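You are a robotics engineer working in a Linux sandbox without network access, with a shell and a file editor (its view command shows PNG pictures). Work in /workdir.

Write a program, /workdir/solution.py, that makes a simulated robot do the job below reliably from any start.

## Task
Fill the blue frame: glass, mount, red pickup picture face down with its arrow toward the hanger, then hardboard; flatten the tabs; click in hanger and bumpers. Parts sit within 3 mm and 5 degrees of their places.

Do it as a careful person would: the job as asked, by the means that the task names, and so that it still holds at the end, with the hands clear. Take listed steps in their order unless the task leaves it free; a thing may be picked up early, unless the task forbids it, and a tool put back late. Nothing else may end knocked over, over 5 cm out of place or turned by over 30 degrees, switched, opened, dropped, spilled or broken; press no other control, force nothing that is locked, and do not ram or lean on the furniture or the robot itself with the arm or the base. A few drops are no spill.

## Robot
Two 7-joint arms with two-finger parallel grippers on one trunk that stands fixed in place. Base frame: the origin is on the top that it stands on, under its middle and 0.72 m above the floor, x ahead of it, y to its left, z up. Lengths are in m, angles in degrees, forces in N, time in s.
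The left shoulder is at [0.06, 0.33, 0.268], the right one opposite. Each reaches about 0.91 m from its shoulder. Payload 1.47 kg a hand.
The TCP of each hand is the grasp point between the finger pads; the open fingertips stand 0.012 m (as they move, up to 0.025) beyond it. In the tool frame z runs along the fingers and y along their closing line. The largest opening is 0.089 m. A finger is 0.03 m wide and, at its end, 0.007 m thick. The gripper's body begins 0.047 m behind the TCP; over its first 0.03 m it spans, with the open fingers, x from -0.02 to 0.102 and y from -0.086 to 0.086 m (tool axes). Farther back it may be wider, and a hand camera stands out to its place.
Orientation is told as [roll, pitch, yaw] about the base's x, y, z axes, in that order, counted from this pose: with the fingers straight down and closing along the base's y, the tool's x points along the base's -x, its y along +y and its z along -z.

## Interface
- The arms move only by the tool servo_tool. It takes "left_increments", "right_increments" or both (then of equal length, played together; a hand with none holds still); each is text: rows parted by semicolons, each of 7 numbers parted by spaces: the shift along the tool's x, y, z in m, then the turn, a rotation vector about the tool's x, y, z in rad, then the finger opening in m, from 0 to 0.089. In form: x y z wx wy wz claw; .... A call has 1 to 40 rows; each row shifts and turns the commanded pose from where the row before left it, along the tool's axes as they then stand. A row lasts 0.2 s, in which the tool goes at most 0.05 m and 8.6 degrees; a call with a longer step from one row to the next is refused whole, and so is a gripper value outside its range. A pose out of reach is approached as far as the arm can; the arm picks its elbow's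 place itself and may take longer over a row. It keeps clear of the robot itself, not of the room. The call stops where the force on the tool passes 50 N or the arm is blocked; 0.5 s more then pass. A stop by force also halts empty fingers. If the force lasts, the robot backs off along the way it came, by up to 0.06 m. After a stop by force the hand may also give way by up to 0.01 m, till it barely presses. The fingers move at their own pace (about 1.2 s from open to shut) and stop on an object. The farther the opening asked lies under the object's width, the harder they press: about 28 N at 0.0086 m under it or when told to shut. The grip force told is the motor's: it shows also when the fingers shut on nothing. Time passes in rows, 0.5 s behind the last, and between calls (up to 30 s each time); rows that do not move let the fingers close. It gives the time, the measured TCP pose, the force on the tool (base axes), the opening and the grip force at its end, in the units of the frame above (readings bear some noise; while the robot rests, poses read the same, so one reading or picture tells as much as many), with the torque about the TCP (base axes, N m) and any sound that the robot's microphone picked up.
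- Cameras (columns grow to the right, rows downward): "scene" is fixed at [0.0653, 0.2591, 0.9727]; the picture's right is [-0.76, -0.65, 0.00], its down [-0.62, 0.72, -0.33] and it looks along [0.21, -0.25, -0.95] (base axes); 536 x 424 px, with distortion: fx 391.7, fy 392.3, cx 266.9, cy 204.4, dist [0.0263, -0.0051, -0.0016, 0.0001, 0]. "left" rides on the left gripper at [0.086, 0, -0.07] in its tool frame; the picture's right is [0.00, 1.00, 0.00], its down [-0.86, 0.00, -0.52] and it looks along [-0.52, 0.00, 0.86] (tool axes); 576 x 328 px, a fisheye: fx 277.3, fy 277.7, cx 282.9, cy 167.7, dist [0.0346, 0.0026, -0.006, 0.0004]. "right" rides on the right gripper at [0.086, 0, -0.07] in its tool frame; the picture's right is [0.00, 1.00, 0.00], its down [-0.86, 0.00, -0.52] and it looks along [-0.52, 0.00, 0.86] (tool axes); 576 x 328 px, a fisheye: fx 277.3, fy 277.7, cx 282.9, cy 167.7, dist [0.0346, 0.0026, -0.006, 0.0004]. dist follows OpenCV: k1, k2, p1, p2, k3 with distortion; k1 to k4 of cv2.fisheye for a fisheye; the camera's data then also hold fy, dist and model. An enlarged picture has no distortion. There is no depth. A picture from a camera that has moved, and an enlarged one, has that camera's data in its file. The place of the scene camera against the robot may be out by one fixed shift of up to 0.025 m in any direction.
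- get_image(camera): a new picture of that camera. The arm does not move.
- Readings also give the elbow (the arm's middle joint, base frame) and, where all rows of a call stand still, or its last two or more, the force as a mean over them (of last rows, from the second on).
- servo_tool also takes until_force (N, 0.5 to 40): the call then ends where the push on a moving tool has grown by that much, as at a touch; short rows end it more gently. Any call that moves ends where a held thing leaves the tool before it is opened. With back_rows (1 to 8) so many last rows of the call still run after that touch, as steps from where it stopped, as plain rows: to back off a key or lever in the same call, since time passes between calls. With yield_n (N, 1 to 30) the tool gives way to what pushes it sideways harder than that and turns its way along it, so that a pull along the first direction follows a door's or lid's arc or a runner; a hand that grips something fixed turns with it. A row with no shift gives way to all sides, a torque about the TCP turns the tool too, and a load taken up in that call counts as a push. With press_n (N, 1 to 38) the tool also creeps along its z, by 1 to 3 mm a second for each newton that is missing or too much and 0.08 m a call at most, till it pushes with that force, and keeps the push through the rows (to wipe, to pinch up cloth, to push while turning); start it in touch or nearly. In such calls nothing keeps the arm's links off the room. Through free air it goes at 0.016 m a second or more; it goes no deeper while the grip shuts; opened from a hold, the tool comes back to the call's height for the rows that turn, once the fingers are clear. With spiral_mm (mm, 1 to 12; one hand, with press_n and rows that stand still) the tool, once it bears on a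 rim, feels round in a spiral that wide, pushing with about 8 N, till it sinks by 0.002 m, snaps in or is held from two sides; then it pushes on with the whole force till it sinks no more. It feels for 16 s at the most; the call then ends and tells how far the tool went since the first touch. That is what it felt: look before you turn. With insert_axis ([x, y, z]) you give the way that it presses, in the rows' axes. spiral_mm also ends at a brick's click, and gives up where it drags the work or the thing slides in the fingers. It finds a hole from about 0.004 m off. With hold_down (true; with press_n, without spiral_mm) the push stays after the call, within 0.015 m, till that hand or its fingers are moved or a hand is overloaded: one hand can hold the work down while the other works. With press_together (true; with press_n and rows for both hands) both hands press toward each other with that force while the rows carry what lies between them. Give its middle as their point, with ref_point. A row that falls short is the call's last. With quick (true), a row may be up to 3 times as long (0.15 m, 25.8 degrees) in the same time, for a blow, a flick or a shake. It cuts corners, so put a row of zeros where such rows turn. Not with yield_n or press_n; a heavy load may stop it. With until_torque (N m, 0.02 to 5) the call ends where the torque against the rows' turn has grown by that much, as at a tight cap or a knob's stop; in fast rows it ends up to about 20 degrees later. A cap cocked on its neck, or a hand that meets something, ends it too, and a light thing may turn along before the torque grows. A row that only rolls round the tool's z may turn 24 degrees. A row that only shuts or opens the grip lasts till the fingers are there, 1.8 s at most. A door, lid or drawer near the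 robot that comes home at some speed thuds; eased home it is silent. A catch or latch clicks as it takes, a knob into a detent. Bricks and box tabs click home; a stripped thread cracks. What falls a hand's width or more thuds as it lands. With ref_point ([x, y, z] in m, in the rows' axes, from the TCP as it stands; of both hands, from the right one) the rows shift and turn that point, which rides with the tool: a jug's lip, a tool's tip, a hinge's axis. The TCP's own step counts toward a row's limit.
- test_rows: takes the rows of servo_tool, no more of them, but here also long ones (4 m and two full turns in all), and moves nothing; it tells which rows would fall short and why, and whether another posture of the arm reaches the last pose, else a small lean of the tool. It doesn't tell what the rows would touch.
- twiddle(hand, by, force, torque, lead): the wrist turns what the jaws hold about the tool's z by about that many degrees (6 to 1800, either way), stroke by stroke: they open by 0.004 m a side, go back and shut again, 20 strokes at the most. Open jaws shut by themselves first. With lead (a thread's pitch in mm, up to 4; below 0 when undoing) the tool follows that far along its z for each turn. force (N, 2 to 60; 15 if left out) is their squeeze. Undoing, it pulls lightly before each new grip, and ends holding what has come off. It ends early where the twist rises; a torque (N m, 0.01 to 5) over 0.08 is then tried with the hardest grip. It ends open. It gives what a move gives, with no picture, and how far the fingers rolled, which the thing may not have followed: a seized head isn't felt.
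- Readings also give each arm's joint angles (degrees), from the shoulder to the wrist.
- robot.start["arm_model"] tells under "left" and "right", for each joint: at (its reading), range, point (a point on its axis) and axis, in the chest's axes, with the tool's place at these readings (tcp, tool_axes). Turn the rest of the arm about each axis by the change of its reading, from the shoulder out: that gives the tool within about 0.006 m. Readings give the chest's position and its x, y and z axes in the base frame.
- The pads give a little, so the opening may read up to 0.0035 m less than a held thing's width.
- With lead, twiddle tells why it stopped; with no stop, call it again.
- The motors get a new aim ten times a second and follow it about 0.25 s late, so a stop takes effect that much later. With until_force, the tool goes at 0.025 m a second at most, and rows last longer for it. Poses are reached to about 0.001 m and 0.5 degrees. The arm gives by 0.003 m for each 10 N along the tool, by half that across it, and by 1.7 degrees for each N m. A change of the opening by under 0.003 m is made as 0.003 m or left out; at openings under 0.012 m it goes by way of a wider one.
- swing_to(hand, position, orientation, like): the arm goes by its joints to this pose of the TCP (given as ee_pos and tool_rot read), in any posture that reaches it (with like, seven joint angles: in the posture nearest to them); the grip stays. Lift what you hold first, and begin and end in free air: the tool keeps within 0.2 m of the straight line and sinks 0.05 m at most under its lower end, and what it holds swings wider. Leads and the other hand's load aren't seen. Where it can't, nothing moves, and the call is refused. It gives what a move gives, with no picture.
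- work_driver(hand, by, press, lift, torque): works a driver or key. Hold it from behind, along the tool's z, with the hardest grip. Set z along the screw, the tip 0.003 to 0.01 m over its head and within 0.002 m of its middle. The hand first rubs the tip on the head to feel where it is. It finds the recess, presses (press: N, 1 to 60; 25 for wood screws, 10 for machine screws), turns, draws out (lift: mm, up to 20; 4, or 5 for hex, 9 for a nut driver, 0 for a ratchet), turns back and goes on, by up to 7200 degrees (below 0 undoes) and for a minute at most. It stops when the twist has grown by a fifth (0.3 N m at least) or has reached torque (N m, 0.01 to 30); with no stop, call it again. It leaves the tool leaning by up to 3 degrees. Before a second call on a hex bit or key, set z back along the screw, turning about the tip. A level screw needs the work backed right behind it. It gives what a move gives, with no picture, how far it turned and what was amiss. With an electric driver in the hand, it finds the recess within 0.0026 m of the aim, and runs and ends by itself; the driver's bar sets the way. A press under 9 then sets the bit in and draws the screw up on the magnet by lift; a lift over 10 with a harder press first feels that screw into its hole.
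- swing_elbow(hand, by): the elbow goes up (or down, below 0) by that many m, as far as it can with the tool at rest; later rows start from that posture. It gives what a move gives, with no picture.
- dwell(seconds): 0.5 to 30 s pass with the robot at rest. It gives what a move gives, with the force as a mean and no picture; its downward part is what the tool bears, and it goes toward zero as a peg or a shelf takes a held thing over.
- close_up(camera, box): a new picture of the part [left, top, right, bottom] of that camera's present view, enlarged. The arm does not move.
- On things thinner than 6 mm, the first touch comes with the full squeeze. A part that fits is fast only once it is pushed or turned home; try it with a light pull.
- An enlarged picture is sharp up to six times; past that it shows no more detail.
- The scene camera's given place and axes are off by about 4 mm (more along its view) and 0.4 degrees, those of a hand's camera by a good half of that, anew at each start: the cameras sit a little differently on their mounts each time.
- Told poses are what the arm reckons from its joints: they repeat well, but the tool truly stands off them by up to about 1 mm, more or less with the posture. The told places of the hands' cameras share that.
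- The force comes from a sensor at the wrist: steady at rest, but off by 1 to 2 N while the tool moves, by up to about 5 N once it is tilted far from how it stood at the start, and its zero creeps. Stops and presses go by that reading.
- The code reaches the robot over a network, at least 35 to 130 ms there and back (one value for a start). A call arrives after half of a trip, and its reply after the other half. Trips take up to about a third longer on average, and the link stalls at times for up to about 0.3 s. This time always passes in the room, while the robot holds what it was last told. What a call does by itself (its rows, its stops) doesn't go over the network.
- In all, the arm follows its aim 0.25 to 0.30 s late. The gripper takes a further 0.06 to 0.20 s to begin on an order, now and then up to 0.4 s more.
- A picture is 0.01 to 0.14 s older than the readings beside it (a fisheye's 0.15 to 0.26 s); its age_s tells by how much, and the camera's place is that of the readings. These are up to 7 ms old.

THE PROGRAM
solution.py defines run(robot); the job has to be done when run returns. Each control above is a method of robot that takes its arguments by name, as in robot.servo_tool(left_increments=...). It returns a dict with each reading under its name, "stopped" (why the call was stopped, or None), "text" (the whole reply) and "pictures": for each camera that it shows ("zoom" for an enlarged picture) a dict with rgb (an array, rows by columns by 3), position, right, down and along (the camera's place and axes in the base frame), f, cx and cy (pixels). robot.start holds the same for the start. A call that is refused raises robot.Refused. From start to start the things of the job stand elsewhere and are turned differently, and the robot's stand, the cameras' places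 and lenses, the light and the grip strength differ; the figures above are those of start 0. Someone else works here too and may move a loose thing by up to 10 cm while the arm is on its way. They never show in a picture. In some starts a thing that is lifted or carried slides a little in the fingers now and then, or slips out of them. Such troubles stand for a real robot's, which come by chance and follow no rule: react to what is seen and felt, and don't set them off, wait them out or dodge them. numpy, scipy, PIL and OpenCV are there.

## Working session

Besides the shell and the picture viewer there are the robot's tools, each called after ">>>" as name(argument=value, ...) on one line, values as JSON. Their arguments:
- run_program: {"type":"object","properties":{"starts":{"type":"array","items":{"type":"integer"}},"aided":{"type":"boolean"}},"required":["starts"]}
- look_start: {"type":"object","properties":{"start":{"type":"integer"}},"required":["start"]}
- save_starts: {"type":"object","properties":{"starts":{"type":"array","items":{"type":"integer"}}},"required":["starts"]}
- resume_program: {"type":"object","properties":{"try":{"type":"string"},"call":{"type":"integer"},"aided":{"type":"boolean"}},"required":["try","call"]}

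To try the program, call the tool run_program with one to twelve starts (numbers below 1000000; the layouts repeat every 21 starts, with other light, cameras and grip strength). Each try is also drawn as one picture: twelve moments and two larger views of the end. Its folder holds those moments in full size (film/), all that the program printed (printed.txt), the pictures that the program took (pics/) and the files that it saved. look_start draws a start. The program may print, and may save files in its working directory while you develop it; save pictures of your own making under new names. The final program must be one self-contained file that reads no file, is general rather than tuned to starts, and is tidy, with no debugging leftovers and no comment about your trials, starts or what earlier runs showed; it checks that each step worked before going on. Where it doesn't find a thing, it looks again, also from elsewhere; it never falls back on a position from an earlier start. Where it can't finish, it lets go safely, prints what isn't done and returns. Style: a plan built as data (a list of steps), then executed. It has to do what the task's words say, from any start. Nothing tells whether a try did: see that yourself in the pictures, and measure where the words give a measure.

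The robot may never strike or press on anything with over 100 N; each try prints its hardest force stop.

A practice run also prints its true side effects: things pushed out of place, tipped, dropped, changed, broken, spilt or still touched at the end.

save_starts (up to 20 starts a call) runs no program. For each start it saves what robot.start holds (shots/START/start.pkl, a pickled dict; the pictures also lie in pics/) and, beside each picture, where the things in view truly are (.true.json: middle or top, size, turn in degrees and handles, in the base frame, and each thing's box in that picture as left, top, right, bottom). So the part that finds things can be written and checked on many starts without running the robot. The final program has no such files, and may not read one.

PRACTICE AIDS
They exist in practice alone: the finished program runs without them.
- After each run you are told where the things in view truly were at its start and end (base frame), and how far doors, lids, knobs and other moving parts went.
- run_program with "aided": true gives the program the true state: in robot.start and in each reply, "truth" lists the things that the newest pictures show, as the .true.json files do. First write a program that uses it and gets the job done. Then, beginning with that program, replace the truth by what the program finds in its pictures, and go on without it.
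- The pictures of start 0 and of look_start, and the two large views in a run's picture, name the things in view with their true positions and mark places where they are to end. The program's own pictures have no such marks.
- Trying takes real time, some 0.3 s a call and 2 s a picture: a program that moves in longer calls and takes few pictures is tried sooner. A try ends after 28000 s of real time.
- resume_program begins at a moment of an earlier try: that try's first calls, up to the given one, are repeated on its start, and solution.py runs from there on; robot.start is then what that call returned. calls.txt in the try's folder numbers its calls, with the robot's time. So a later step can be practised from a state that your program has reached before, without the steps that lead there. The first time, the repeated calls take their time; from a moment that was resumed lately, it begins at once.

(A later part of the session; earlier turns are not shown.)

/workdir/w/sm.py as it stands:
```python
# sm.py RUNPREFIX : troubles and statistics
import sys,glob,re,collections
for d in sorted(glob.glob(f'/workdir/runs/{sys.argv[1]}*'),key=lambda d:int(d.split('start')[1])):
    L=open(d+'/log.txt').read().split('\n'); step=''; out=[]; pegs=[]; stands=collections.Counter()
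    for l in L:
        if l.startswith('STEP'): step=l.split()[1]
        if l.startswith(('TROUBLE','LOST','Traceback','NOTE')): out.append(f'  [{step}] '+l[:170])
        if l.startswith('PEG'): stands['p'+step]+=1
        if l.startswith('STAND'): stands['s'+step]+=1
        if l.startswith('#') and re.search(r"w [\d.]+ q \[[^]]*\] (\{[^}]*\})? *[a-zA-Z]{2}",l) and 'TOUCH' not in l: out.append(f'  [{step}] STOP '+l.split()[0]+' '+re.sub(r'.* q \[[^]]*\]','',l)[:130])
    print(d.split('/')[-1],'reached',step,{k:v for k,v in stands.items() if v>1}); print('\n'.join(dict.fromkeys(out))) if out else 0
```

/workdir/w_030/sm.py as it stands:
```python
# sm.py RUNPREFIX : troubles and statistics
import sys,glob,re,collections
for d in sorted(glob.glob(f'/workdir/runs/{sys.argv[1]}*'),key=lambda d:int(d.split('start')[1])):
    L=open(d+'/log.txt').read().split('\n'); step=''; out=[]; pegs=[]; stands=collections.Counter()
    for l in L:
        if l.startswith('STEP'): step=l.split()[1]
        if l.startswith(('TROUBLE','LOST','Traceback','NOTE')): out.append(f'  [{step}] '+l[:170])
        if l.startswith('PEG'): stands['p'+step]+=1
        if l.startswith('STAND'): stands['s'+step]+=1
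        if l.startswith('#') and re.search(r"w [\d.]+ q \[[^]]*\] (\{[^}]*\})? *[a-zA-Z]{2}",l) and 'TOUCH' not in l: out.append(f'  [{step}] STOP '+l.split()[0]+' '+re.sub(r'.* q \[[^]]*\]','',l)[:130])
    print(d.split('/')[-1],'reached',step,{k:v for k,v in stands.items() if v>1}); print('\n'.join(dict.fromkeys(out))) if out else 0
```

```bash
cd /workdir && cat w/m1.py w/mock.py | head -120; (timeout 560 python w/m4.py 0 1 2 3 4 5 6 7 8 9 10 > w/m4a.txt 2>&1 &) ; timeout 560 python w/m4.py 11 12 13 14 15 16 17 18 19 20 > w/m4b.txt 2>&1; sleep 5; cat w/m4a.txt w/m4b.txt
```

```text
# planning feasibility of the parts for all layouts
exec(open('/workdir/w/mock.py').read())
import json
FLIP=int(os.environ.get('FLIP',0))
def truths(n):
    T={}
    for m in (n,n+21):
      for f in glob.glob(f'/workdir/shots/{m}/pics/*.true.json'):
        d=json.load(open(f)); d=d['things'] if isinstance(d,dict) else d
        for t in d: T[(t['name'],tuple(t['centre']))]=t
      if sum('bumper' in k[0] for k in T)>=4 and any('hanger' in k[0] for k in T): break
    return list(T.values())
def world(n):
    T=truths(n); job=Parts(Mock(shot(n))); job.things.pop('unexplored')
    f=[t for t in T if 'frame' in t['name']][0]; job.set_frame(pose([*f['centre'][:2],0.02],turn(Z,f['yaw']+180)))
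    for k,x in enumerate((0.332,0.294,0.256,0.218)): job.things['slot %d'%k]=(pose([x,0.285,0],turn(Z,90)),np.array([0.065,0.022,0.028]))
    for a in job.arms: a.park()
    return job,T
if __name__=='__main__':
  for n in map(int,sys.argv[1:]) if sys.argv[1:] else range(21):
    job,T=world(n); P=[t for t in T if 'hanger' in t['name']][:1]+[t for t in T if 'bumper' in t['name']][:4]
    for k,t in enumerate(P): job.things['loose %d'%k]=(pose([*t['centre'][:2],0]),np.array([0.005,0.005,0.015]))
    out=[]; t0=time.time()
    for k,(t,name) in enumerate(zip(P,SEATS)):
        kind=t['name'].split()[1]; c=np.array(t['centre'])
        for flip in ((0,180) if t['tilt']==90 and FLIP else (0,)):
            roll=t['tilt']; part=placed(turn(Z,t['yaw']+flip)@turn(X,roll),[0,0,0.0015],c); stage='look'
            try:
                a=job.nearest_first(c)[0]; a.holds=a.other.holds=None; a.other.park(); a.grip(OPEN)
                a.look=lambda point,radius,distance,angles,aside=0,a=a:(setattr(a,'zoom',lambda *x:type('V',(),dict(leave_out=lambda s,b:s,camera=a.tool@CAMERA_MOUNT))()),Arm.look(a,point,radius,distance,angles,aside))[1]
                seen=[]; find_part=lambda kind,views,spot:seen.extend(round(azimuth(v.camera[:3,2])) for v in views)
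                job.examine(a,kind,c*[1,1,0])
                stage='pick'; op=PINCHES[kind,roll][3]; a.grip(op); opts=pinches(kind,roll)
                p=a.approach(opts,lambda p:[drawn_back(part@p,b) for b in (.045,0)],a.clear_of(op,['loose %d'%k],margin=0.002))
                i=[o is p for o in opts].index(True)//len(PINCHES[kind,roll][0])
                a.grip(PINCHES[kind,roll][2]); a.holds,a.held=kind,inverse(p); m=''
                if roll:
                    stage='meet'; tool,opts=job.meeting(a); a.approach([tool],lambda at:[at,drawn_back(at,.06)],a.clear_of(a.width)); part2=tool@a.held; b=a.other; b.grip(0.028)
                    stage='take'; p=b.approach(opts,lambda p:[drawn_back(part2@p,x) for x in (.045,0)],b.clear_of(0.028,margin=0.002)); b.holds,b.held=kind,inverse(p); b.grip(0.013)
                    m='z%.2f'%part2[2,3]; stage='leave'; a.holds=None; a.grip(a.width+.014); a.move(drawn_back(a.aim,.06)); a.park(); a=b
                for nm in ([name] if kind=='hanger' else list(SEATS)[1:] if i else [name]):
                    stage='insert '+nm; a.look=None
                    a.approach(PINCHES[kind,0][0],lambda yaw:job.inserting(a,nm,yaw),a.clear_of(0.028,spare=['frame'],load=False))
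                a.holds=None; a.grip(0.0); stage='press'
                a.approach(azimuth(job.frame[:3,0])+np.array(PINCHES[kind,0][0]),lambda yaw:[placed(downward(yaw),TIP,apply(job.seat(name,0),Z*(PART_TOP+l))) for l in (.025,-.004)],a.clear_of(0.0,spare=['frame']))
                spread=min(abs(wrap(x-y)) for x,y in itertools.combinations(seen,2))
                out.append('%s%d%s%s'%(kind[0],i,m,'' if spread>60 else '(%d)'%spread))
            except Trouble as e: out.append('FAIL %s %s %s r%d'%(kind,stage,c[:2],roll))
        del job.things['loose %d'%k]
    print(n,out,'%.0fs'%(time.time()-t0),flush=True)
# kinematic stand-in for the robot, for planning tests
import os; os.environ['MORE']='job parts final'
exec(open('/workdir/w/off.py').read())
QUIET=True
def log(*a):
    if not QUIET: print(*a)
class Refused(Exception): pass
class Mock:
    Refused=Refused
    def __init__(s,start,read=None):
        s.start=dict(start); s.tag=''; s.n=0
        if read: s.start.update(read)
        s.r={k:v for k,v in s.start.items() if k!='pictures'}; s.r['stopped']=None
        s.ch={h:Chain(start['arm_model'][h],pose(start['chest position'],np.array(start['chest axes']).T)) for h in('left','right')}
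        for h in s.ch: s.set(h,np.array(s.r[h+'_joint angles'],float))
        s.start.update(s.r)
    def set(s,h,q,T=None):
        T=s.ch[h].forward(q)[0] if T is None else T
        s.r=dict(s.r); s.r[h+'_joint angles']=q; s.r[h+'_ee_pos']=T[:3,3].copy(); s.r[h+'_tool_rot']=Rotation.from_matrix(T[:3,:3]@TOOL_DOWN.T).as_euler('xyz',degrees=True); s.r['T'+h]=T
    def say(s,*a): pass
    def swing_to(s,hand,position,orientation,like):
        T=pose(position,Rotation.from_euler('xyz',orientation,degrees=True).as_matrix()@TOOL_DOWN); s.n+=1
        s.set(hand,np.array(like),T); s.r['stopped']=None; return s.r
    def test_rows(s,**k): return {'text':'ok'}
    def servo_tool(s,**k):
        s.n+=1
        for h in s.ch:
            if h+'_increments' in k:
                T=s.r['T'+h]; path=[]
                for row in k[h+'_increments'].split(';'):
                    v=np.array(row.split(),float); T=T@nudge(v); path.append(T)
                q=s.ch[h].follow(s.r[h+'_joint angles'],path)
                if q is None: s.r=dict(s.r,stopped='fell short (mock)'); return s.r
                s.set(h,q[-1],T); s.r[h+'_grip_width']=v[6]
        s.r['stopped']=None; return s.r
def restore(job,run,k):
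    _,d=pickle.load(open(rundir(run)+'/state%02d.pkl'%k,'rb'))
    for a,s in zip(job.arms,d.pop('_arms')): a.__dict__.update(s)
    job.__dict__.update(d)
def shot(n): return pickle.load(open(f'/workdir/shots/{n}/start.pkl','rb'))
def why(a,joints,opening,spare=(),other=None):
    boxes={n:b for n,b in a.cell.things.items() if n not in spare}
    upper,lower,tips=a.bulk(joints,opening); partner=np.vstack(a.other.bulk(*(other or (a.other.joints,a.other.opening)))[:2])
    links,outer=np.vstack([upper,lower]),np.vstack([lower,tips])
    g=dict(low=(lower[:,2]-lower[:,3]).min()-CLUTTER,body=box_gap(np.vstack([upper,outer]),ROBOT_BODY)-.006,bases=ball_gap(outer,a.cell.bases)-.006,sh=ball_gap(outer[2:],upper[-1:]),partner=ball_gap(np.vstack([upper,outer]),partner)-.004,
      side=-1 if ((np.abs(links[:,1])+links[:,3]>0.58)&(links[:,2]-links[:,3]<0.42)).any() else 1)
    for n,b in boxes.items(): g['L'+n]=box_gap(links,[b])-.008; g['T'+n]=box_gap(tips,[b])-.004
    return {k:round(float(v)*1000,1) for k,v in g.items() if v<0}
0 ['hR0/0', 'hR0/0', 'bR0/1', 'bR0/0', 'bL0/9', 'bR0/0'] 5s
1 ['hL0/8', 'hL0/0', 'bR0/0', 'bR0/7', 'bR0/0', 'bR0/0'] 2s
2 ['hR0/3', 'hR0/4', 'bR0/0', 'bR0/0', 'bR0/0', 'bR0/0'] 1s
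3 ['hL1/7', 'hL0/9', 'bL0/0', 'bR0/0', 'bR0/0', 'bR0/0'] 2s
4 ['hR0/3', 'hR0/1', 'bR0/0', 'bR0/7', 'bR0/3', 'bR0/7'] 3s
5 ['hR0/3', 'hR0/4', 'bL0/0', 'bR0/0', 'bR0/0', 'bR0/0'] 1s
6 ['hR0/0', 'hL0/4', 'bR0/3', 'bR0/0', 'bR0/0', 'bR0/0'] 1s
7 ['hR0/0', 'hR0/0', 'bR0/0', 'bL0/0', 'bL0/0', 'bL0/0'] 1s
8 ['hL0/0', 'hR0/12', 'bR0/0', 'bR0/0', 'bR0/0', 'bR0/0'] 1s
9 ['hR0/0', 'hR0/0', 'bR0/0', 'bR0/0', 'bR0/0', 'bR0/0'] 1s
10 ['hR0/12', 'hL0/3', 'bR0/0', 'bR0/0', 'bR0/3', 'bR0/0'] 2s
11 ['hR0/3', 'bR0/0', 'bR0/0', 'bR0/0', 'bL0/0'] 1s
12 ['hR0/0', 'hR0/0', 'bL0/0', 'bR0/0', 'bR0/0', 'bR0/3'] 2s
13 ['hR0/0', 'hR0/0', 'bR0/0', 'bR0/3', 'bR0/3', 'bR0/0'] 1s
14 ['hR0/0', 'hR0/0', 'bR0/0', 'bR0/0', 'bR0/5', 'bR0/3'] 2s
15 ['hR0/0', 'hR0/0', 'bR0/0', 'bR0/0', 'bR0/0', 'bR0/0'] 1s
16 ['hL0/0', 'hL0/0', 'bR0/0', 'bR0/3', 'bL0/0', 'bR0/3'] 2s
17 ['hL0/7', 'hR0/6', 'bR0/3', 'bR0/1', 'bR0/3', 'bL0/3'] 2s
18 ['hR0/0', 'hR0/0', 'bR0/0', 'bR0/0', 'bR0/3', 'bL0/2'] 1s
19 ['hR0/12', 'hL0/2', 'bR0/0', 'bR0/0', 'bR0/0', 'bR0/0'] 1s
20 ['hR0/0', 'hR0/0', 'bR0/0', 'bR0/3', 'bR0/1', 'bR0/0'] 1s
```

>>> run_program(starts=[48,49,51,52,57,63,66,71,80,82,83,64], aided=true)

```text
start 48: the program ran to its end; ended at 874 s after 538 calls; force stops 0; side effects: none; picture: runs/034_start48/film.png
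truly, at the start (base frame, m): blue frame middle [0.295, 0.01, 0.011], turned 90.0 degrees; glass pane middle [0.332, 0.285, 0.069], turned 90.0 degrees; window mount middle [0.294, 0.285, 0.069], turned 90.0 degrees; red pickup picture middle [0.256, 0.285, 0.069], turned 90.0 degrees; small hardboard back middle [0.218, 0.285, 0.069], turned 90.0 degrees; wall bumper middle [0.166, -0.153, 0.008], turned -147.0 degrees; wall bumper middle [0.433, -0.024, 0.008], turned 64.0 degrees; wall bumper middle [0.336, -0.334, 0.008], turned 132.0 degrees; wall bumper middle [0.157, -0.104, 0.008], turned 4.0 degrees; brass hanger middle [0.131, 0.0, 0.006], turned -109.0 degrees; left steel tab middle [0.295, -0.083, 0.026], turned to 100.0 degrees (shut 0.0, open 100.0); far left steel tab middle [0.227, -0.04, 0.026], turned to 100.0 degrees (shut 0.0, open 100.0); right steel tab middle [0.295, 0.103, 0.026], turned to 100.0 degrees (shut 0.0, open 100.0); far right steel tab middle [0.227, 0.06, 0.026], turned to 100.0 degrees (shut 0.0, open 100.0)
truly, at the end (base frame, m): blue frame middle [0.3, 0.012, 0.011], turned 90.0 degrees; glass pane middle [0.301, 0.011, 0.011], turned 90.0 degrees; window mount middle [0.301, 0.013, 0.013], turned 90.0 degrees; red pickup picture middle [0.301, 0.012, 0.014], turned 90.0 degrees; small hardboard back middle [0.299, 0.012, 0.016], turned 90.0 degrees; wall bumper middle [0.377, 0.112, 0.022], turned -117.0 degrees; wall bumper middle [0.224, -0.089, 0.022], turned -117.0 degrees; wall bumper middle [0.225, 0.113, 0.022], turned -63.0 degrees; wall bumper middle [0.376, -0.09, 0.022], turned -175.0 degrees; brass hanger middle [0.377, 0.011, 0.022], turned -90.0 degrees; scrap tray middle [0.29, -0.5, 0.013], turned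 90.0 degrees; right steel tab middle [0.301, 0.096, 0.019], turned to -0.0 degrees (shut 0.0, open 100.0); near right steel tab middle [0.36, 0.061, 0.019], turned to -0.0 degrees (shut 0.0, open 100.0)
truly, parts that move: left steel tab turns from 0 (shut) to 100 (open) degrees: 100 at the start, -0 to 100 on the way, -0 at the end; far left steel tab turns from 0 (shut) to 100 (open) degrees: 100 at the start, -0 to 100 on the way, -0 at the end; right steel tab turns from 0 (shut) to 100 (open) degrees: 100 at the start, -0 to 100 on the way, -0 at the end; far right steel tab turns from 0 (shut) to 100 (open) degrees: 100 at the start, -0 to 100 on the way, -0 at the end; near right steel tab turns from 0 (shut) to 100 (open) degrees: 100 at the start, -0 to 100 on the way, -0 at the end; near left steel tab turns from 0 (shut) to 100 (open) degrees: 100 at the start, -0 to 100 on the way, -0 at the end

start 49: the program ran to its end; ended at 842 s after 543 calls; force stops 0; side effects: none; picture: runs/034_start49/film.png
truly, at the start (base frame, m): blue frame middle [0.253, 0.03, 0.011], turned 92.0 degrees; glass pane middle [0.332, 0.285, 0.069], turned 90.0 degrees; window mount middle [0.294, 0.285, 0.069], turned 90.0 degrees; red pickup picture middle [0.256, 0.285, 0.069], turned 90.0 degrees; small hardboard back middle [0.218, 0.285, 0.069], turned 90.0 degrees; wall bumper middle [0.388, -0.196, 0.008], turned 74.0 degrees; wall bumper middle [0.388, 0.002, 0.01], turned -68.0 degrees; wall bumper middle [0.435, 0.18, 0.008], turned 107.0 degrees; wall bumper middle [0.423, 0.024, 0.008], turned -17.0 degrees; brass hanger middle [0.372, -0.303, 0.006], turned -53.0 degrees; left steel tab middle [0.256, -0.062, 0.026], turned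 to 100.0 degrees (shut 0.0, open 100.0); right steel tab middle [0.25, 0.123, 0.026], turned to 100.0 degrees (shut 0.0, open 100.0); far left steel tab middle [0.187, -0.022, 0.026], turned to 100.0 degrees (shut 0.0, open 100.0); far right steel tab middle [0.183, 0.078, 0.026], turned to 100.0 degrees (shut 0.0, open 100.0)
truly, at the end (base frame, m): blue frame middle [0.258, 0.028, 0.011], turned 92.0 degrees; glass pane middle [0.259, 0.028, 0.011], turned 92.0 degrees; window mount middle [0.258, 0.028, 0.013], turned 92.0 degrees; red pickup picture middle [0.259, 0.028, 0.014], turned 92.0 degrees; small hardboard back middle [0.257, 0.028, 0.016], turned 92.0 degrees; wall bumper middle [0.338, -0.07, 0.022], turned -103.0 degrees; wall bumper middle [0.33, 0.132, 0.022], turned 118.0 degrees; wall bumper middle [0.186, -0.076, 0.022], turned -71.0 degrees; wall bumper middle [0.178, 0.126, 0.022], turned 165.0 degrees; brass hanger middle [0.335, 0.031, 0.022], turned 92.0 degrees; scrap tray middle [0.29, -0.5, 0.013], turned 90.0 degrees; right steel tab middle [0.254, 0.112, 0.019], turned to -0.0 degrees (shut 0.0, open 100.0); near right steel tab middle [0.315, 0.08, 0.019], turned to -0.0 degrees (shut 0.0, open 100.0)
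truly, parts that move: left steel tab turns from 0 (shut) to 100 (open) degrees: 100 at the start, -0 to 100 on the way, -0 at the end; right steel tab turns from 0 (shut) to 100 (open) degrees: 100 at the start, -0 to 100 on the way, -0 at the end; far left steel tab turns from 0 (shut) to 100 (open) degrees: 100 at the start, -0 to 100 on the way, -0 at the end; far right steel tab turns from 0 (shut) to 100 (open) degrees: 100 at the start, -0 to 100 on the way, -0 at the end; near right steel tab turns from 0 (shut) to 100 (open) degrees: 100 at the start, -0 to 100 on the way, -0 at the end; near left steel tab turns from 0 (shut) to 100 (open) degrees: 100 at the start, -0 to 100 on the way, -0 at the end

start 51: the program ran to its end; ended at 912 s after 600 calls; force stops 0; side effects: none; picture: runs/034_start51/film.png
truly, at the start (base frame, m): blue frame middle [0.323, 0.05, 0.011], turned -88.0 degrees; glass pane middle [0.332, 0.285, 0.069], turned 90.0 degrees; window mount middle [0.294, 0.285, 0.069], turned 90.0 degrees; red pickup picture middle [0.256, 0.285, 0.069], turned 90.0 degrees; small hardboard back middle [0.218, 0.285, 0.069], turned 90.0 degrees; wall bumper middle [0.231, -0.098, 0.01], turned -132.0 degrees; wall bumper middle [0.283, -0.292, 0.008], turned 58.0 degrees; wall bumper middle [0.396, -0.227, 0.008], turned 28.0 degrees; wall bumper middle [0.155, -0.057, 0.008], turned 102.0 degrees; brass hanger middle [0.396, -0.176, 0.006], turned -116.0 degrees; right steel tab middle [0.326, -0.043, 0.026], turned to 100.0 degrees (shut 0.0, open 100.0); near right steel tab middle [0.257, -0.003, 0.026], turned to 100.0 degrees (shut 0.0, open 100.0); left steel tab middle [0.319, 0.142, 0.026], turned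 to 100.0 degrees (shut 0.0, open 100.0); near left steel tab middle [0.253, 0.097, 0.026], turned to 100.0 degrees (shut 0.0, open 100.0)
truly, at the end (base frame, m): blue frame middle [0.33, 0.053, 0.011], turned -89.0 degrees; glass pane middle [0.331, 0.054, 0.011], turned -89.0 degrees; window mount middle [0.33, 0.052, 0.013], turned -89.0 degrees; red pickup picture middle [0.33, 0.052, 0.014], turned -89.0 degrees; small hardboard back middle [0.329, 0.052, 0.016], turned -89.0 degrees; wall bumper middle [0.408, -0.047, 0.022], turned 49.0 degrees; wall bumper middle [0.256, -0.049, 0.022], turned -136.0 degrees; wall bumper middle [0.405, 0.155, 0.021], turned -155.0 degrees; wall bumper middle [0.253, 0.153, 0.022], turned -92.0 degrees; brass hanger middle [0.253, 0.052, 0.022], turned 91.0 degrees; scrap tray middle [0.29, -0.5, 0.013], turned 90.0 degrees; left steel tab middle [0.329, 0.137, 0.019], turned to -0.0 degrees (shut 0.0, open 100.0); far left steel tab middle [0.389, 0.104, 0.019], turned to -0.0 degrees (shut 0.0, open 100.0); near left steel tab middle [0.271, 0.102, 0.019], turned to -0.0 degrees (shut 0.0, open 100.0)
truly, parts that move: right steel tab turns from 0 (shut) to 100 (open) degrees: 100 at the start, -0 to 100 on the way, -0 at the end; near right steel tab turns from 0 (shut) to 100 (open) degrees: 100 at the start, -0 to 100 on the way, -0 at the end; left steel tab turns from 0 (shut) to 100 (open) degrees: 100 at the start, -0 to 100 on the way, -0 at the end; near left steel tab turns from 0 (shut) to 100 (open) degrees: 100 at the start, -0 to 100 on the way, -0 at the end; far right steel tab turns from 0 (shut) to 100 (open) degrees: 100 at the start, -0 to 100 on the way, -0 at the end; far left steel tab turns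 from 0 (shut) to 100 (open) degrees: 100 at the start, -0 to 100 on the way, -0 at the end

start 52: the program ran to its end; ended at 1045 s after 654 calls; force stops 0; side effects: none; picture: runs/034_start52/film.png
truly, at the start (base frame, m): blue frame middle [0.296, 0.061, 0.011], turned 168.0 degrees; glass pane middle [0.332, 0.285, 0.069], turned 90.0 degrees; window mount middle [0.294, 0.285, 0.069], turned 90.0 degrees; red pickup picture middle [0.256, 0.285, 0.069], turned 90.0 degrees; small hardboard back middle [0.218, 0.285, 0.069], turned 90.0 degrees; wall bumper middle [0.421, -0.176, 0.008], turned 139.0 degrees; wall bumper middle [0.147, -0.102, 0.008], turned 44.0 degrees; wall bumper middle [0.155, -0.144, 0.008], turned -110.0 degrees; wall bumper middle [0.376, -0.327, 0.008], turned 97.0 degrees; brass hanger middle [0.151, -0.242, 0.006], turned 82.0 degrees; far left steel tab middle [0.33, -0.016, 0.026], turned to 100.0 degrees (shut 0.0, open 100.0); left steel tab middle [0.386, 0.041, 0.026], turned to 100.0 degrees (shut 0.0, open 100.0); near left steel tab middle [0.359, 0.117, 0.026], turned to 100.0 degrees (shut 0.0, open 100.0); near right steel tab middle [0.261, 0.138, 0.026], turned to 100.0 degrees (shut 0.0, open 100.0); far right steel tab middle [0.232, 0.006, 0.026], turned to 100.0 degrees (shut 0.0, open 100.0); right steel tab middle [0.205, 0.081, 0.026], turned to 100.0 degrees (shut 0.0, open 100.0)
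truly, at the end (base frame, m): blue frame middle [0.302, 0.064, 0.011], turned 167.0 degrees; glass pane middle [0.302, 0.065, 0.011], turned -13.0 degrees; window mount middle [0.301, 0.064, 0.013], turned 167.0 degrees; red pickup picture middle [0.302, 0.064, 0.014], turned 167.0 degrees; small hardboard back middle [0.301, 0.064, 0.016], turned 167.0 degrees; wall bumper middle [0.186, 0.012, 0.022], turned -39.0 degrees; wall bumper middle [0.417, 0.116, 0.022], turned -133.0 degrees; wall bumper middle [0.22, 0.161, 0.022], turned -77.0 degrees; wall bumper middle [0.383, -0.033, 0.022], turned -77.0 degrees; brass hanger middle [0.319, 0.139, 0.022], turned 167.0 degrees; scrap tray middle [0.29, -0.5, 0.013], turned 90.0 degrees; near left steel tab middle [0.364, 0.11, 0.019], turned to -0.0 degrees (shut 0.0, open 100.0); near right steel tab middle [0.266, 0.133, 0.019], turned to -0.0 degrees (shut 0.0, open 100.0)
truly, parts that move: far left steel tab turns from 0 (shut) to 100 (open) degrees: 100 at the start, -0 to 100 on the way, -0 at the end; left steel tab turns from 0 (shut) to 100 (open) degrees: 100 at the start, 0 to 100 on the way, -0 at the end; near left steel tab turns from 0 (shut) to 100 (open) degrees: 100 at the start, -0 to 100 on the way, -0 at the end; near right steel tab turns from 0 (shut) to 100 (open) degrees: 100 at the start, -0 to 100 on the way, -0 at the end; far right steel tab turns from 0 (shut) to 100 (open) degrees: 100 at the start, -0 to 100 on the way, -0 at the end; right steel tab turns from 0 (shut) to 100 (open) degrees: 100 at the start, -0 to 100 on the way, -0 at the end

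start 57: the program ran to its end; ended at 859 s after 531 calls; force stops 0; side effects: none; picture: runs/034_start57/film.png
truly, at the start (base frame, m): blue frame middle [0.317, -0.013, 0.011], turned -80.0 degrees; glass pane middle [0.332, 0.285, 0.069], turned 90.0 degrees; window mount middle [0.294, 0.285, 0.069], turned 90.0 degrees; red pickup picture middle [0.256, 0.285, 0.069], turned 90.0 degrees; small hardboard back middle [0.218, 0.285, 0.069], turned 90.0 degrees; wall bumper middle [0.116, -0.016, 0.008], turned -143.0 degrees; wall bumper middle [0.134, -0.058, 0.008], turned 18.0 degrees; wall bumper middle [0.349, -0.271, 0.008], turned 133.0 degrees; wall bumper middle [0.183, -0.102, 0.008], turned 99.0 degrees; brass hanger middle [0.395, -0.189, 0.006], turned -116.0 degrees; right steel tab middle [0.333, -0.105, 0.026], turned to 100.0 degrees (shut 0.0, open 100.0); left steel tab middle [0.301, 0.078, 0.026], turned to 100.0 degrees (shut 0.0, open 100.0); near right steel tab middle [0.259, -0.075, 0.026], turned to 100.0 degrees (shut 0.0, open 100.0); near left steel tab middle [0.241, 0.024, 0.026], turned to 100.0 degrees (shut 0.0, open 100.0)
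truly, at the end (base frame, m): blue frame middle [0.323, -0.013, 0.011], turned -79.0 degrees; glass pane middle [0.323, -0.013, 0.011], turned 100.0 degrees; window mount middle [0.323, -0.012, 0.013], turned 101.0 degrees; red pickup picture middle [0.323, -0.013, 0.014], turned -79.0 degrees; small hardboard back middle [0.322, -0.013, 0.016], turned 100.0 degrees; wall bumper middle [0.416, -0.099, 0.022], turned -13.0 degrees; wall bumper middle [0.267, -0.127, 0.022], turned 179.0 degrees; wall bumper middle [0.379, 0.1, 0.022], turned 8.0 degrees; wall bumper middle [0.229, 0.072, 0.022], turned -86.0 degrees; brass hanger middle [0.247, -0.028, 0.022], turned 101.0 degrees; scrap tray middle [0.29, -0.5, 0.013], turned 90.0 degrees; right steel tab middle [0.338, -0.096, 0.019], turned to -0.0 degrees (shut 0.0, open 100.0)
truly, parts that move: right steel tab turns from 0 (shut) to 100 (open) degrees: 100 at the start, -0 to 100 on the way, -0 at the end; left steel tab turns from 0 (shut) to 100 (open) degrees: 100 at the start, -0 to 100 on the way, -0 at the end; near right steel tab turns from 0 (shut) to 100 (open) degrees: 100 at the start, -0 to 100 on the way, -0 at the end; near left steel tab turns from 0 (shut) to 100 (open) degrees: 100 at the start, -0 to 100 on the way, -0 at the end; far left steel tab turns from 0 (shut) to 100 (open) degrees: 100 at the start, -0 to 100 on the way, -0 at the end; far right steel tab turns from 0 (shut) to 100 (open) degrees: 100 at the start, -0 to 100 on the way, -0 at the end

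start 63: the program ran to its end; ended at 808 s after 469 calls; force stops 0; side effects: none; picture: runs/034_start63/film.png
truly, at the start (base frame, m): blue frame middle [0.3, 0.075, 0.011], turned 179.0 degrees; glass pane middle [0.332, 0.285, 0.069], turned 90.0 degrees; window mount middle [0.294, 0.285, 0.069], turned 90.0 degrees; red pickup picture middle [0.256, 0.285, 0.069], turned 90.0 degrees; small hardboard back middle [0.218, 0.285, 0.069], turned 90.0 degrees; wall bumper middle [0.144, -0.129, 0.008], turned -71.0 degrees; wall bumper middle [0.31, -0.356, 0.008], turned 170.0 degrees; wall bumper middle [0.133, -0.286, 0.008], turned 4.0 degrees; wall bumper middle [0.369, -0.196, 0.008], turned 125.0 degrees; brass hanger middle [0.391, -0.16, 0.006], turned -6.0 degrees; near left steel tab middle [0.352, 0.142, 0.026], turned to 100.0 degrees (shut 0.0, open 100.0); far left steel tab middle [0.348, 0.006, 0.026], turned to 100.0 degrees (shut 0.0, open 100.0); near right steel tab middle [0.252, 0.144, 0.026], turned to 100.0 degrees (shut 0.0, open 100.0); far right steel tab middle [0.248, 0.009, 0.026], turned to 100.0 degrees (shut 0.0, open 100.0); right steel tab middle [0.207, 0.077, 0.026], turned to 100.0 degrees (shut 0.0, open 100.0)
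truly, at the end (base frame, m): blue frame middle [0.307, 0.075, 0.011], turned 179.0 degrees; glass pane middle [0.308, 0.076, 0.011], turned -1.0 degrees; window mount middle [0.307, 0.076, 0.013], turned -1.0 degrees; red pickup picture middle [0.307, 0.075, 0.014], turned 180.0 degrees; small hardboard back middle [0.307, 0.075, 0.016], turned 180.0 degrees; wall bumper middle [0.144, -0.129, 0.008], turned -71.0 degrees; wall bumper middle [0.31, -0.356, 0.008], turned 170.0 degrees; wall bumper middle [0.133, -0.286, 0.008], turned 4.0 degrees; wall bumper middle [0.369, -0.196, 0.008], turned 125.0 degrees; brass hanger middle [0.391, -0.16, 0.006], turned -6.0 degrees; scrap tray middle [0.29, -0.5, 0.013], turned 90.0 degrees; near left steel tab middle [0.358, 0.133, 0.018], turned to -0.0 degrees (shut 0.0, open 100.0); near right steel tab middle [0.258, 0.135, 0.019], turned to -0.0 degrees (shut 0.0, open 100.0); left steel tab middle [0.391, 0.074, 0.018], turned to -0.0 degrees (shut 0.0, open 100.0)
truly, parts that move: near left steel tab turns from 0 (shut) to 100 (open) degrees: 100 at the start, -0 to 100 on the way, -0 at the end; far left steel tab turns from 0 (shut) to 100 (open) degrees: 100 at the start, -0 to 100 on the way, -0 at the end; near right steel tab turns from 0 (shut) to 100 (open) degrees: 100 at the start, -0 to 100 on the way, -0 at the end; far right steel tab turns from 0 (shut) to 100 (open) degrees: 100 at the start, -0 to 100 on the way, -0 at the end; right steel tab turns from 0 (shut) to 100 (open) degrees: 100 at the start, -0 to 100 on the way, -0 at the end; left steel tab turns from 0 (shut) to 100 (open) degrees: 100 at the start, -0 to 100 on the way, -0 at the end
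FAILED click in the hanger the hanger is out of the fingers' reach

start 66: the program ran to its end; ended at 932 s after 567 calls; force stops 0; side effects: none; picture: runs/034_start66/film.png
truly, at the start (base frame, m): blue frame middle [0.295, 0.01, 0.011], turned 90.0 degrees; glass pane middle [0.332, 0.285, 0.069], turned 90.0 degrees; window mount middle [0.294, 0.285, 0.069], turned 90.0 degrees; red pickup picture middle [0.256, 0.285, 0.069], turned 90.0 degrees; small hardboard back middle [0.218, 0.285, 0.069], turned 90.0 degrees; wall bumper middle [0.18, 0.037, 0.008], turned -172.0 degrees; wall bumper middle [0.424, -0.144, 0.008], turned -40.0 degrees; wall bumper middle [0.379, -0.148, 0.008], turned -78.0 degrees; wall bumper middle [0.292, -0.309, 0.008], turned -168.0 degrees; brass hanger middle [0.127, -0.254, 0.006], turned 106.0 degrees; left steel tab middle [0.295, -0.083, 0.026], turned to 100.0 degrees (shut 0.0, open 100.0); right steel tab middle [0.295, 0.103, 0.026], turned to 100.0 degrees (shut 0.0, open 100.0); far left steel tab middle [0.227, -0.04, 0.026], turned to 100.0 degrees (shut 0.0, open 100.0); far right steel tab middle [0.227, 0.06, 0.026], turned to 100.0 degrees (shut 0.0, open 100.0); scrap tray middle [0.29, -0.5, 0.013], turned 90.0 degrees
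truly, at the end (base frame, m): blue frame middle [0.299, 0.011, 0.011], turned 90.0 degrees; glass pane middle [0.3, 0.011, 0.011], turned 90.0 degrees; window mount middle [0.3, 0.011, 0.013], turned 90.0 degrees; red pickup picture middle [0.3, 0.012, 0.014], turned 90.0 degrees; small hardboard back middle [0.298, 0.011, 0.016], turned 90.0 degrees; wall bumper middle [0.375, -0.09, 0.022], turned 8.0 degrees; wall bumper middle [0.223, -0.09, 0.022], turned 140.0 degrees; wall bumper middle [0.223, 0.112, 0.022], turned 102.0 degrees; wall bumper middle [0.375, 0.112, 0.022], turned 11.0 degrees; brass hanger middle [0.376, 0.011, 0.022], turned -90.0 degrees; scrap tray middle [0.29, -0.5, 0.013], turned 90.0 degrees; right steel tab middle [0.299, 0.095, 0.019], turned to -0.0 degrees (shut 0.0, open 100.0)
truly, parts that move: left steel tab turns from 0 (shut) to 100 (open) degrees: 100 at the start, -0 to 100 on the way, -0 at the end; right steel tab turns from 0 (shut) to 100 (open) degrees: 100 at the start, -0 to 100 on the way, -0 at the end; far left steel tab turns from 0 (shut) to 100 (open) degrees: 100 at the start, -0 to 100 on the way, -0 at the end; far right steel tab turns from 0 (shut) to 100 (open) degrees: 100 at the start, -0 to 100 on the way, -0 at the end; near right steel tab turns from 0 (shut) to 100 (open) degrees: 100 at the start, -0 to 100 on the way, -0 at the end; near left steel tab turns from 0 (shut) to 100 (open) degrees: 100 at the start, -0 to 100 on the way, -0 at the end

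start 71: the program ran to its end; ended at 860 s after 568 calls; force stops 0; side effects: none; picture: runs/034_start71/film.png
truly, at the start (base frame, m): blue frame middle [0.257, 0.042, 0.011], turned 108.0 degrees; glass pane middle [0.332, 0.285, 0.069], turned 90.0 degrees; window mount middle [0.294, 0.285, 0.069], turned 90.0 degrees; red pickup picture middle [0.256, 0.285, 0.069], turned 90.0 degrees; small hardboard back middle [0.218, 0.285, 0.069], turned 90.0 degrees; wall bumper middle [0.356, -0.145, 0.008], turned -139.0 degrees; wall bumper middle [0.28, -0.369, 0.008], turned -67.0 degrees; wall bumper middle [0.396, -0.19, 0.008], turned 101.0 degrees; wall bumper middle [0.399, -0.232, 0.008], turned -173.0 degrees; brass hanger middle [0.169, -0.224, 0.006], turned -127.0 degrees; left steel tab middle [0.285, -0.047, 0.026], turned to 100.0 degrees (shut 0.0, open 100.0); near right steel tab middle [0.307, 0.11, 0.026], turned to 100.0 degrees (shut 0.0, open 100.0); right steel tab middle [0.229, 0.13, 0.026], turned to 100.0 degrees (shut 0.0, open 100.0); far right steel tab middle [0.177, 0.069, 0.026], turned to 100.0 degrees (shut 0.0, open 100.0); far left steel tab middle [0.208, -0.026, 0.026], turned to 100.0 degrees (shut 0.0, open 100.0)
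truly, at the end (base frame, m): blue frame middle [0.261, 0.043, 0.011], turned 108.0 degrees; glass pane middle [0.261, 0.044, 0.011], turned 108.0 degrees; window mount middle [0.261, 0.044, 0.013], turned 108.0 degrees; red pickup picture middle [0.262, 0.044, 0.014], turned 108.0 degrees; small hardboard back middle [0.261, 0.043, 0.016], turned 108.0 degrees; wall bumper middle [0.22, -0.076, 0.022], turned -37.0 degrees; wall bumper middle [0.365, -0.029, 0.022], turned 115.0 degrees; wall bumper middle [0.303, 0.163, 0.022], turned -77.0 degrees; wall bumper middle [0.158, 0.116, 0.022], turned 10.0 degrees; brass hanger middle [0.334, 0.067, 0.022], turned 108.0 degrees; scrap tray middle [0.29, -0.5, 0.013], turned 90.0 degrees
truly, parts that move: left steel tab turns from 0 (shut) to 100 (open) degrees: 100 at the start, -0 to 100 on the way, -0 at the end; near right steel tab turns from 0 (shut) to 100 (open) degrees: 100 at the start, -0 to 100 on the way, -0 at the end; right steel tab turns from 0 (shut) to 100 (open) degrees: 100 at the start, -0 to 100 on the way, -0 at the end; far right steel tab turns from 0 (shut) to 100 (open) degrees: 100 at the start, -0 to 100 on the way, -0 at the end; far left steel tab turns from 0 (shut) to 100 (open) degrees: 100 at the start, 0 to 100 on the way, -0 at the end; near left steel tab turns from 0 (shut) to 100 (open) degrees: 100 at the start, -0 to 100 on the way, -0 at the end

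start 80: the program ran to its end; ended at 903 s after 516 calls; force stops 0; side effects: fp bumper is still touched; picture: runs/034_start80/film.png
truly, at the start (base frame, m): blue frame middle [0.295, 0.01, 0.011], turned 90.0 degrees; glass pane middle [0.332, 0.285, 0.069], turned 90.0 degrees; window mount middle [0.294, 0.285, 0.069], turned 90.0 degrees; red pickup picture middle [0.256, 0.285, 0.069], turned 90.0 degrees; small hardboard back middle [0.218, 0.285, 0.069], turned 90.0 degrees; wall bumper middle [0.213, -0.376, 0.008], turned 101.0 degrees; wall bumper middle [0.189, -0.156, 0.008], turned 7.0 degrees; wall bumper middle [0.268, -0.354, 0.008], turned 39.0 degrees; wall bumper middle [0.081, 0.001, 0.008], turned 94.0 degrees; brass hanger middle [0.12, -0.044, 0.006], turned -173.0 degrees; right steel tab middle [0.295, 0.103, 0.026], turned to 100.0 degrees (shut 0.0, open 100.0); left steel tab middle [0.295, -0.083, 0.026], turned to 100.0 degrees (shut 0.0, open 100.0); far left steel tab middle [0.227, -0.04, 0.026], turned to 100.0 degrees (shut 0.0, open 100.0); far right steel tab middle [0.227, 0.06, 0.026], turned to 100.0 degrees (shut 0.0, open 100.0)
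truly, at the end (base frame, m): blue frame middle [0.299, 0.01, 0.011], turned 90.0 degrees; glass pane middle [0.3, 0.01, 0.011], turned 90.0 degrees; window mount middle [0.299, 0.011, 0.013], turned 90.0 degrees; red pickup picture middle [0.299, 0.01, 0.014], turned 90.0 degrees; small hardboard back middle [0.298, 0.01, 0.016], turned 90.0 degrees; wall bumper middle [0.213, -0.376, 0.008], turned 101.0 degrees; wall bumper middle [0.189, -0.156, 0.008], turned 7.0 degrees; wall bumper middle [0.268, -0.354, 0.008], turned 39.0 degrees; wall bumper middle [0.078, 0.0, 0.007], turned 121.0 degrees; brass hanger middle [0.376, 0.01, 0.022], turned -90.0 degrees; rag middle [0.005, -0.14, 0.002], its own corners [[0.096, -0.243, 0.001], [0.115, -0.214, 0.003], [-0.101, -0.205, 0.004], [-0.112, -0.21, 0.001]], 50% lying open; far left steel tab middle [0.24, -0.04, 0.019], turned to -0.0 degrees (shut 0.0, open 100.0); left steel tab middle [0.299, -0.074, 0.019], turned to -0.0 degrees (shut 0.0, open 100.0); right steel tab middle [0.299, 0.094, 0.019], turned to -0.0 degrees (shut 0.0, open 100.0); near left steel tab middle [0.358, -0.04, 0.019], turned to -0.0 degrees (shut 0.0, open 100.0); near right steel tab middle [0.358, 0.06, 0.019], turned to -0.0 degrees (shut 0.0, open 100.0)
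truly, parts that move: right steel tab turns from 0 (shut) to 100 (open) degrees: 100 at the start, -0 to 100 on the way, -0 at the end; left steel tab turns from 0 (shut) to 100 (open) degrees: 100 at the start, -0 to 100 on the way, -0 at the end; far left steel tab turns from 0 (shut) to 100 (open) degrees: 100 at the start, -0 to 100 on the way, -0 at the end; far right steel tab turns from 0 (shut) to 100 (open) degrees: 100 at the start, -0 to 100 on the way, -0 at the end; near left steel tab turns from 0 (shut) to 100 (open) degrees: 100 at the start, -0 to 100 on the way, -0 at the end; near right steel tab turns from 0 (shut) to 100 (open) degrees: 100 at the start, -0 to 100 on the way, -0 at the end
FAILED click in the bumper 1 the fingers did not close on the bumper

start 82: the program ran to its end; ended at 858 s after 553 calls; force stops 0; side effects: none; picture: runs/034_start82/film.png
truly, at the start (base frame, m): blue frame middle [0.26, 0.056, 0.011], turned 3.0 degrees; glass pane middle [0.332, 0.285, 0.069], turned 90.0 degrees; window mount middle [0.294, 0.285, 0.069], turned 90.0 degrees; red pickup picture middle [0.256, 0.285, 0.069], turned 90.0 degrees; small hardboard back middle [0.218, 0.285, 0.069], turned 90.0 degrees; wall bumper middle [0.297, -0.141, 0.008], turned 12.0 degrees; wall bumper middle [0.287, -0.337, 0.008], turned 87.0 degrees; wall bumper middle [0.413, -0.155, 0.008], turned -22.0 degrees; wall bumper middle [0.412, -0.279, 0.008], turned 132.0 degrees; brass hanger middle [0.206, -0.301, 0.006], turned 19.0 degrees; far right steel tab middle [0.306, 0.126, 0.026], turned to 100.0 degrees (shut 0.0, open 100.0); near left steel tab middle [0.213, -0.014, 0.026], turned to 100.0 degrees (shut 0.0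, open 100.0); far left steel tab middle [0.206, 0.122, 0.026], turned to 100.0 degrees (shut 0.0, open 100.0); left steel tab middle [0.167, 0.052, 0.026], turned to 100.0 degrees (shut 0.0, open 100.0)
truly, at the end (base frame, m): blue frame middle [0.265, 0.059, 0.011], turned 2.0 degrees; glass pane middle [0.266, 0.059, 0.011], turned 2.0 degrees; window mount middle [0.266, 0.059, 0.013], turned 2.0 degrees; red pickup picture middle [0.266, 0.059, 0.014], turned 2.0 degrees; small hardboard back middle [0.265, 0.06, 0.016], turned 2.0 degrees; wall bumper middle [0.168, -0.021, 0.022], turned -166.0 degrees; wall bumper middle [0.37, -0.013, 0.022], turned -106.0 degrees; wall bumper middle [0.363, 0.139, 0.022], turned 160.0 degrees; wall bumper middle [0.161, 0.131, 0.022], turned -75.0 degrees; brass hanger middle [0.269, -0.018, 0.022], turned -178.0 degrees; scrap tray middle [0.29, -0.5, 0.013], turned 90.0 degrees
truly, parts that move: far right steel tab turns from 0 (shut) to 100 (open) degrees: 100 at the start, -0 to 100 on the way, -0 at the end; near left steel tab turns from 0 (shut) to 100 (open) degrees: 100 at the start, -0 to 100 on the way, -0 at the end; far left steel tab turns from 0 (shut) to 100 (open) degrees: 100 at the start, -0 to 100 on the way, -0 at the end; left steel tab turns from 0 (shut) to 100 (open) degrees: 100 at the start, -0 to 100 on the way, -0 at the end; near right steel tab turns from 0 (shut) to 100 (open) degrees: 100 at the start, -0 to 100 on the way, -0 at the end; right steel tab turns from 0 (shut) to 100 (open) degrees: 100 at the start, -0 to 100 on the way, -0 at the end

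start 83: the program ran to its end; ended at 823 s after 541 calls; force stops 0; side effects: none; picture: runs/034_start83/film.png
truly, at the start (base frame, m): blue frame middle [0.316, 0.021, 0.011], turned -79.0 degrees; glass pane middle [0.332, 0.285, 0.069], turned 90.0 degrees; window mount middle [0.294, 0.285, 0.069], turned 90.0 degrees; red pickup picture middle [0.256, 0.285, 0.069], turned 90.0 degrees; small hardboard back middle [0.218, 0.285, 0.069], turned 90.0 degrees; wall bumper middle [0.138, -0.091, 0.008], turned 159.0 degrees; wall bumper middle [0.177, -0.192, 0.008], turned 134.0 degrees; wall bumper middle [0.181, -0.154, 0.008], turned -23.0 degrees; wall bumper middle [0.279, -0.29, 0.008], turned -121.0 degrees; brass hanger middle [0.409, -0.17, 0.006], turned -100.0 degrees; right steel tab middle [0.333, -0.07, 0.026], turned to 100.0 degrees (shut 0.0, open 100.0); near right steel tab middle [0.258, -0.041, 0.026], turned to 100.0 degrees (shut 0.0, open 100.0); far left steel tab middle [0.373, 0.083, 0.026], turned to 100.0 degrees (shut 0.0, open 100.0); left steel tab middle [0.299, 0.112, 0.026], turned to 100.0 degrees (shut 0.0, open 100.0); near left steel tab middle [0.24, 0.058, 0.026], turned to 100.0 degrees (shut 0.0, open 100.0)
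truly, at the end (base frame, m): blue frame middle [0.322, 0.022, 0.011], turned -79.0 degrees; glass pane middle [0.321, 0.022, 0.011], turned 101.0 degrees; window mount middle [0.323, 0.021, 0.013], turned 101.0 degrees; red pickup picture middle [0.323, 0.021, 0.014], turned -79.0 degrees; small hardboard back middle [0.321, 0.021, 0.016], turned 101.0 degrees; wall bumper middle [0.228, 0.106, 0.022], turned -25.0 degrees; wall bumper middle [0.416, -0.063, 0.022], turned 130.0 degrees; wall bumper middle [0.267, -0.092, 0.022], turned 109.0 degrees; wall bumper middle [0.377, 0.135, 0.022], turned 55.0 degrees; brass hanger middle [0.246, 0.007, 0.022], turned 101.0 degrees; scrap tray middle [0.29, -0.5, 0.013], turned 90.0 degrees; left steel tab middle [0.305, 0.104, 0.019], turned to -0.0 degrees (shut 0.0, open 100.0); far left steel tab middle [0.37, 0.082, 0.019], turned to -0.0 degrees (shut 0.0, open 100.0)
truly, parts that move: right steel tab turns from 0 (shut) to 100 (open) degrees: 100 at the start, -0 to 100 on the way, -0 at the end; near right steel tab turns from 0 (shut) to 100 (open) degrees: 100 at the start, -0 to 100 on the way, -0 at the end; far left steel tab turns from 0 (shut) to 100 (open) degrees: 100 at the start, -0 to 100 on the way, -0 at the end; left steel tab turns from 0 (shut) to 100 (open) degrees: 100 at the start, -0 to 100 on the way, -0 at the end; near left steel tab turns from 0 (shut) to 100 (open) degrees: 100 at the start, -0 to 100 on the way, -0 at the end; far right steel tab turns from 0 (shut) to 100 (open) degrees: 100 at the start, -0 to 100 on the way, -0 at the end

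start 64: the program ran to its end; ended at 855 s after 538 calls; force stops 0; side effects: none; picture: runs/034_start64/film.png
truly, at the start (base frame, m): blue frame middle [0.291, 0.015, 0.011], turned 90.0 degrees; glass pane middle [0.332, 0.285, 0.069], turned 90.0 degrees; window mount middle [0.294, 0.285, 0.069], turned 90.0 degrees; red pickup picture middle [0.256, 0.285, 0.069], turned 90.0 degrees; small hardboard back middle [0.218, 0.285, 0.069], turned 90.0 degrees; wall bumper middle [0.413, -0.022, 0.008], turned -126.0 degrees; wall bumper middle [0.175, -0.276, 0.008], turned 2.0 degrees; wall bumper middle [0.328, -0.33, 0.008], turned -95.0 degrees; wall bumper middle [0.382, -0.18, 0.008], turned -19.0 degrees; brass hanger middle [0.117, 0.066, 0.006], turned 112.0 degrees; left steel tab middle [0.292, -0.078, 0.026], turned to 100.0 degrees (shut 0.0, open 100.0); right steel tab middle [0.291, 0.108, 0.026], turned to 100.0 degrees (shut 0.0, open 100.0); far right steel tab middle [0.223, 0.064, 0.026], turned to 100.0 degrees (shut 0.0, open 100.0); far left steel tab middle [0.224, -0.036, 0.026], turned to 100.0 degrees (shut 0.0, open 100.0); scrap tray middle [0.29, -0.5, 0.013], turned 90.0 degrees
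truly, at the end (base frame, m): blue frame middle [0.296, 0.018, 0.011], turned 90.0 degrees; glass pane middle [0.297, 0.017, 0.011], turned 90.0 degrees; window mount middle [0.295, 0.018, 0.013], turned 90.0 degrees; red pickup picture middle [0.296, 0.017, 0.014], turned 90.0 degrees; small hardboard back middle [0.295, 0.017, 0.016], turned 90.0 degrees; wall bumper middle [0.22, -0.084, 0.022], turned 54.0 degrees; wall bumper middle [0.372, -0.083, 0.022], turned -13.0 degrees; wall bumper middle [0.372, 0.119, 0.022], turned 55.0 degrees; wall bumper middle [0.22, 0.118, 0.022], turned 162.0 degrees; brass hanger middle [0.373, 0.018, 0.022], turned -90.0 degrees; scrap tray middle [0.29, -0.5, 0.013], turned 90.0 degrees; near right steel tab middle [0.355, 0.068, 0.019], turned to -0.0 degrees (shut 0.0, open 100.0)
truly, parts that move: left steel tab turns from 0 (shut) to 100 (open) degrees: 100 at the start, -0 to 100 on the way, -0 at the end; right steel tab turns from 0 (shut) to 100 (open) degrees: 100 at the start, -0 to 100 on the way, -0 at the end; far right steel tab turns from 0 (shut) to 100 (open) degrees: 100 at the start, -0 to 100 on the way, -0 at the end; far left steel tab turns from 0 (shut) to 100 (open) degrees: 100 at the start, -0 to 100 on the way, -0 at the end; near left steel tab turns from 0 (shut) to 100 (open) degrees: 100 at the start, -0 to 100 on the way, -0 at the end; near right steel tab turns from 0 (shut) to 100 (open) degrees: 100 at the start, -0 to 100 on the way, -0 at the end
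```

```bash
cd /workdir && python w/sm.py 034 | cut -c1-260; cat w/lg.sh
```

```text
034_start48 reached 15 {}
034_start49 reached 15 {'p11': 3}
  [5] TROUBLE the right hand finds no free way call 77 ['lay_sheet', 'with_either_arm', '<lambda>', 'bed_sheet', 'approach']
  [7] TROUBLE the right hand finds no free way call 150 ['lay_sheet', 'with_either_arm', '<lambda>', 'bed_sheet', 'approach']
034_start51 reached 15 {'s8': 7, 'p10': 3}
  [8] TROUBLE the hardboard does not come to stand in the recess call 186 ['lay_sheet', 'tip_in']
  [13] TROUBLE the fingers did not close on the bumper call 490 ['click_in', 'fetch_part', 'pick_part', 'with_either_arm', '<lambda>', 'take']
034_start52 reached 15 {}
  [13] STOP #493   stopped (right hand): the held thing left the tool; the commanded pose is now the measured one {'stopped (right hand)': 'the hel
  [13] TROUBLE the right arm was stopped: stopped (right hand): the held thing left the tool; the commanded pose is now the measured one call 493 ['click_in', 'insert', 'see_fra
  [13] LOST bumper
  [14] STOP #578   stopped (left hand): the held thing left the tool; the commanded pose is now the measured one {'heard': 'thud', 'stopped (left h
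  [14] TROUBLE the left arm was stopped: stopped (left hand): the held thing left the tool; the commanded pose is now the measured one call 578 ['click_in', 'insert', 'see_frame
  [14] LOST bumper
034_start57 reached 15 {}
034_start63 reached 10 {'s6': 3}
  [10] TROUBLE the hanger is out of the fingers' reach call 333 ['click_in', 'fetch_part', 'pick_part']
  [10] TROUBLE the hanger is out of the fingers' reach call 367 ['click_in', 'fetch_part', 'pick_part']
  [10] TROUBLE the hanger is out of the fingers' reach call 401 ['click_in', 'fetch_part', 'pick_part']
  [10] TROUBLE the hanger is out of the fingers' reach call 435 ['click_in', 'fetch_part', 'pick_part']
  [10] TROUBLE the hanger is out of the fingers' reach call 469 ['click_in', 'fetch_part', 'pick_part']
034_start64 reached 15 {'s6': 4}
034_start66 reached 15 {'s7': 2}
034_start71 reached 15 {}
034_start80 reached 11 {}
  [11] TROUBLE the fingers did not close on the bumper call 380 ['click_in', 'fetch_part', 'pick_part', 'with_either_arm', '<lambda>', 'take']
  [11] TROUBLE the bumper is out of the fingers' reach call 413 ['click_in', 'fetch_part', 'pick_part']
  [11] STOP #448   stopped in row 3 (left hand): the held thing left the tool; the commanded pose is now the measured one 
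  [11] TROUBLE the left hand did not get through: stopped in row 3 (left hand): the held thing left the tool; the commanded pose is now the measured one call 448 ['click_in', 'f
  [11] LOST bumper
  [11] TROUBLE the bumper is out of the fingers' reach call 481 ['click_in', 'fetch_part', 'pick_part']
  [11] TROUBLE the fingers did not close on the bumper call 516 ['click_in', 'fetch_part', 'pick_part', 'with_either_arm', '<lambda>', 'take']
034_start82 reached 15 {'p10': 3}
034_start83 reached 15 {'s7': 4}
  [7] STOP #143   stopped in row 5 (left hand): the held thing left the tool; the commanded pose is now the measured one 
  [7] TROUBLE the left hand did not get through: stopped in row 5 (left hand): the held thing left the tool; the commanded pose is now the measured one call 143 ['lay_sheet', '
#!/bin/bash
# lg.sh RUN [pattern] : the log's notes (no pattern) or its matching lines
R=$(ls -d /workdir/runs/*$1 | tail -1)
if [ -z "$2" ]; then grep -v -E '^#|^  File|^    |^Traceback' $R/log.txt; else sed 's/ q \[[^]]*\]//' $R/log.txt | sed -n "$2"; fi | sed -E 's/ +/ /g; s/array//g; s/np.float64//g' | cut -c1-${W:-240}
```

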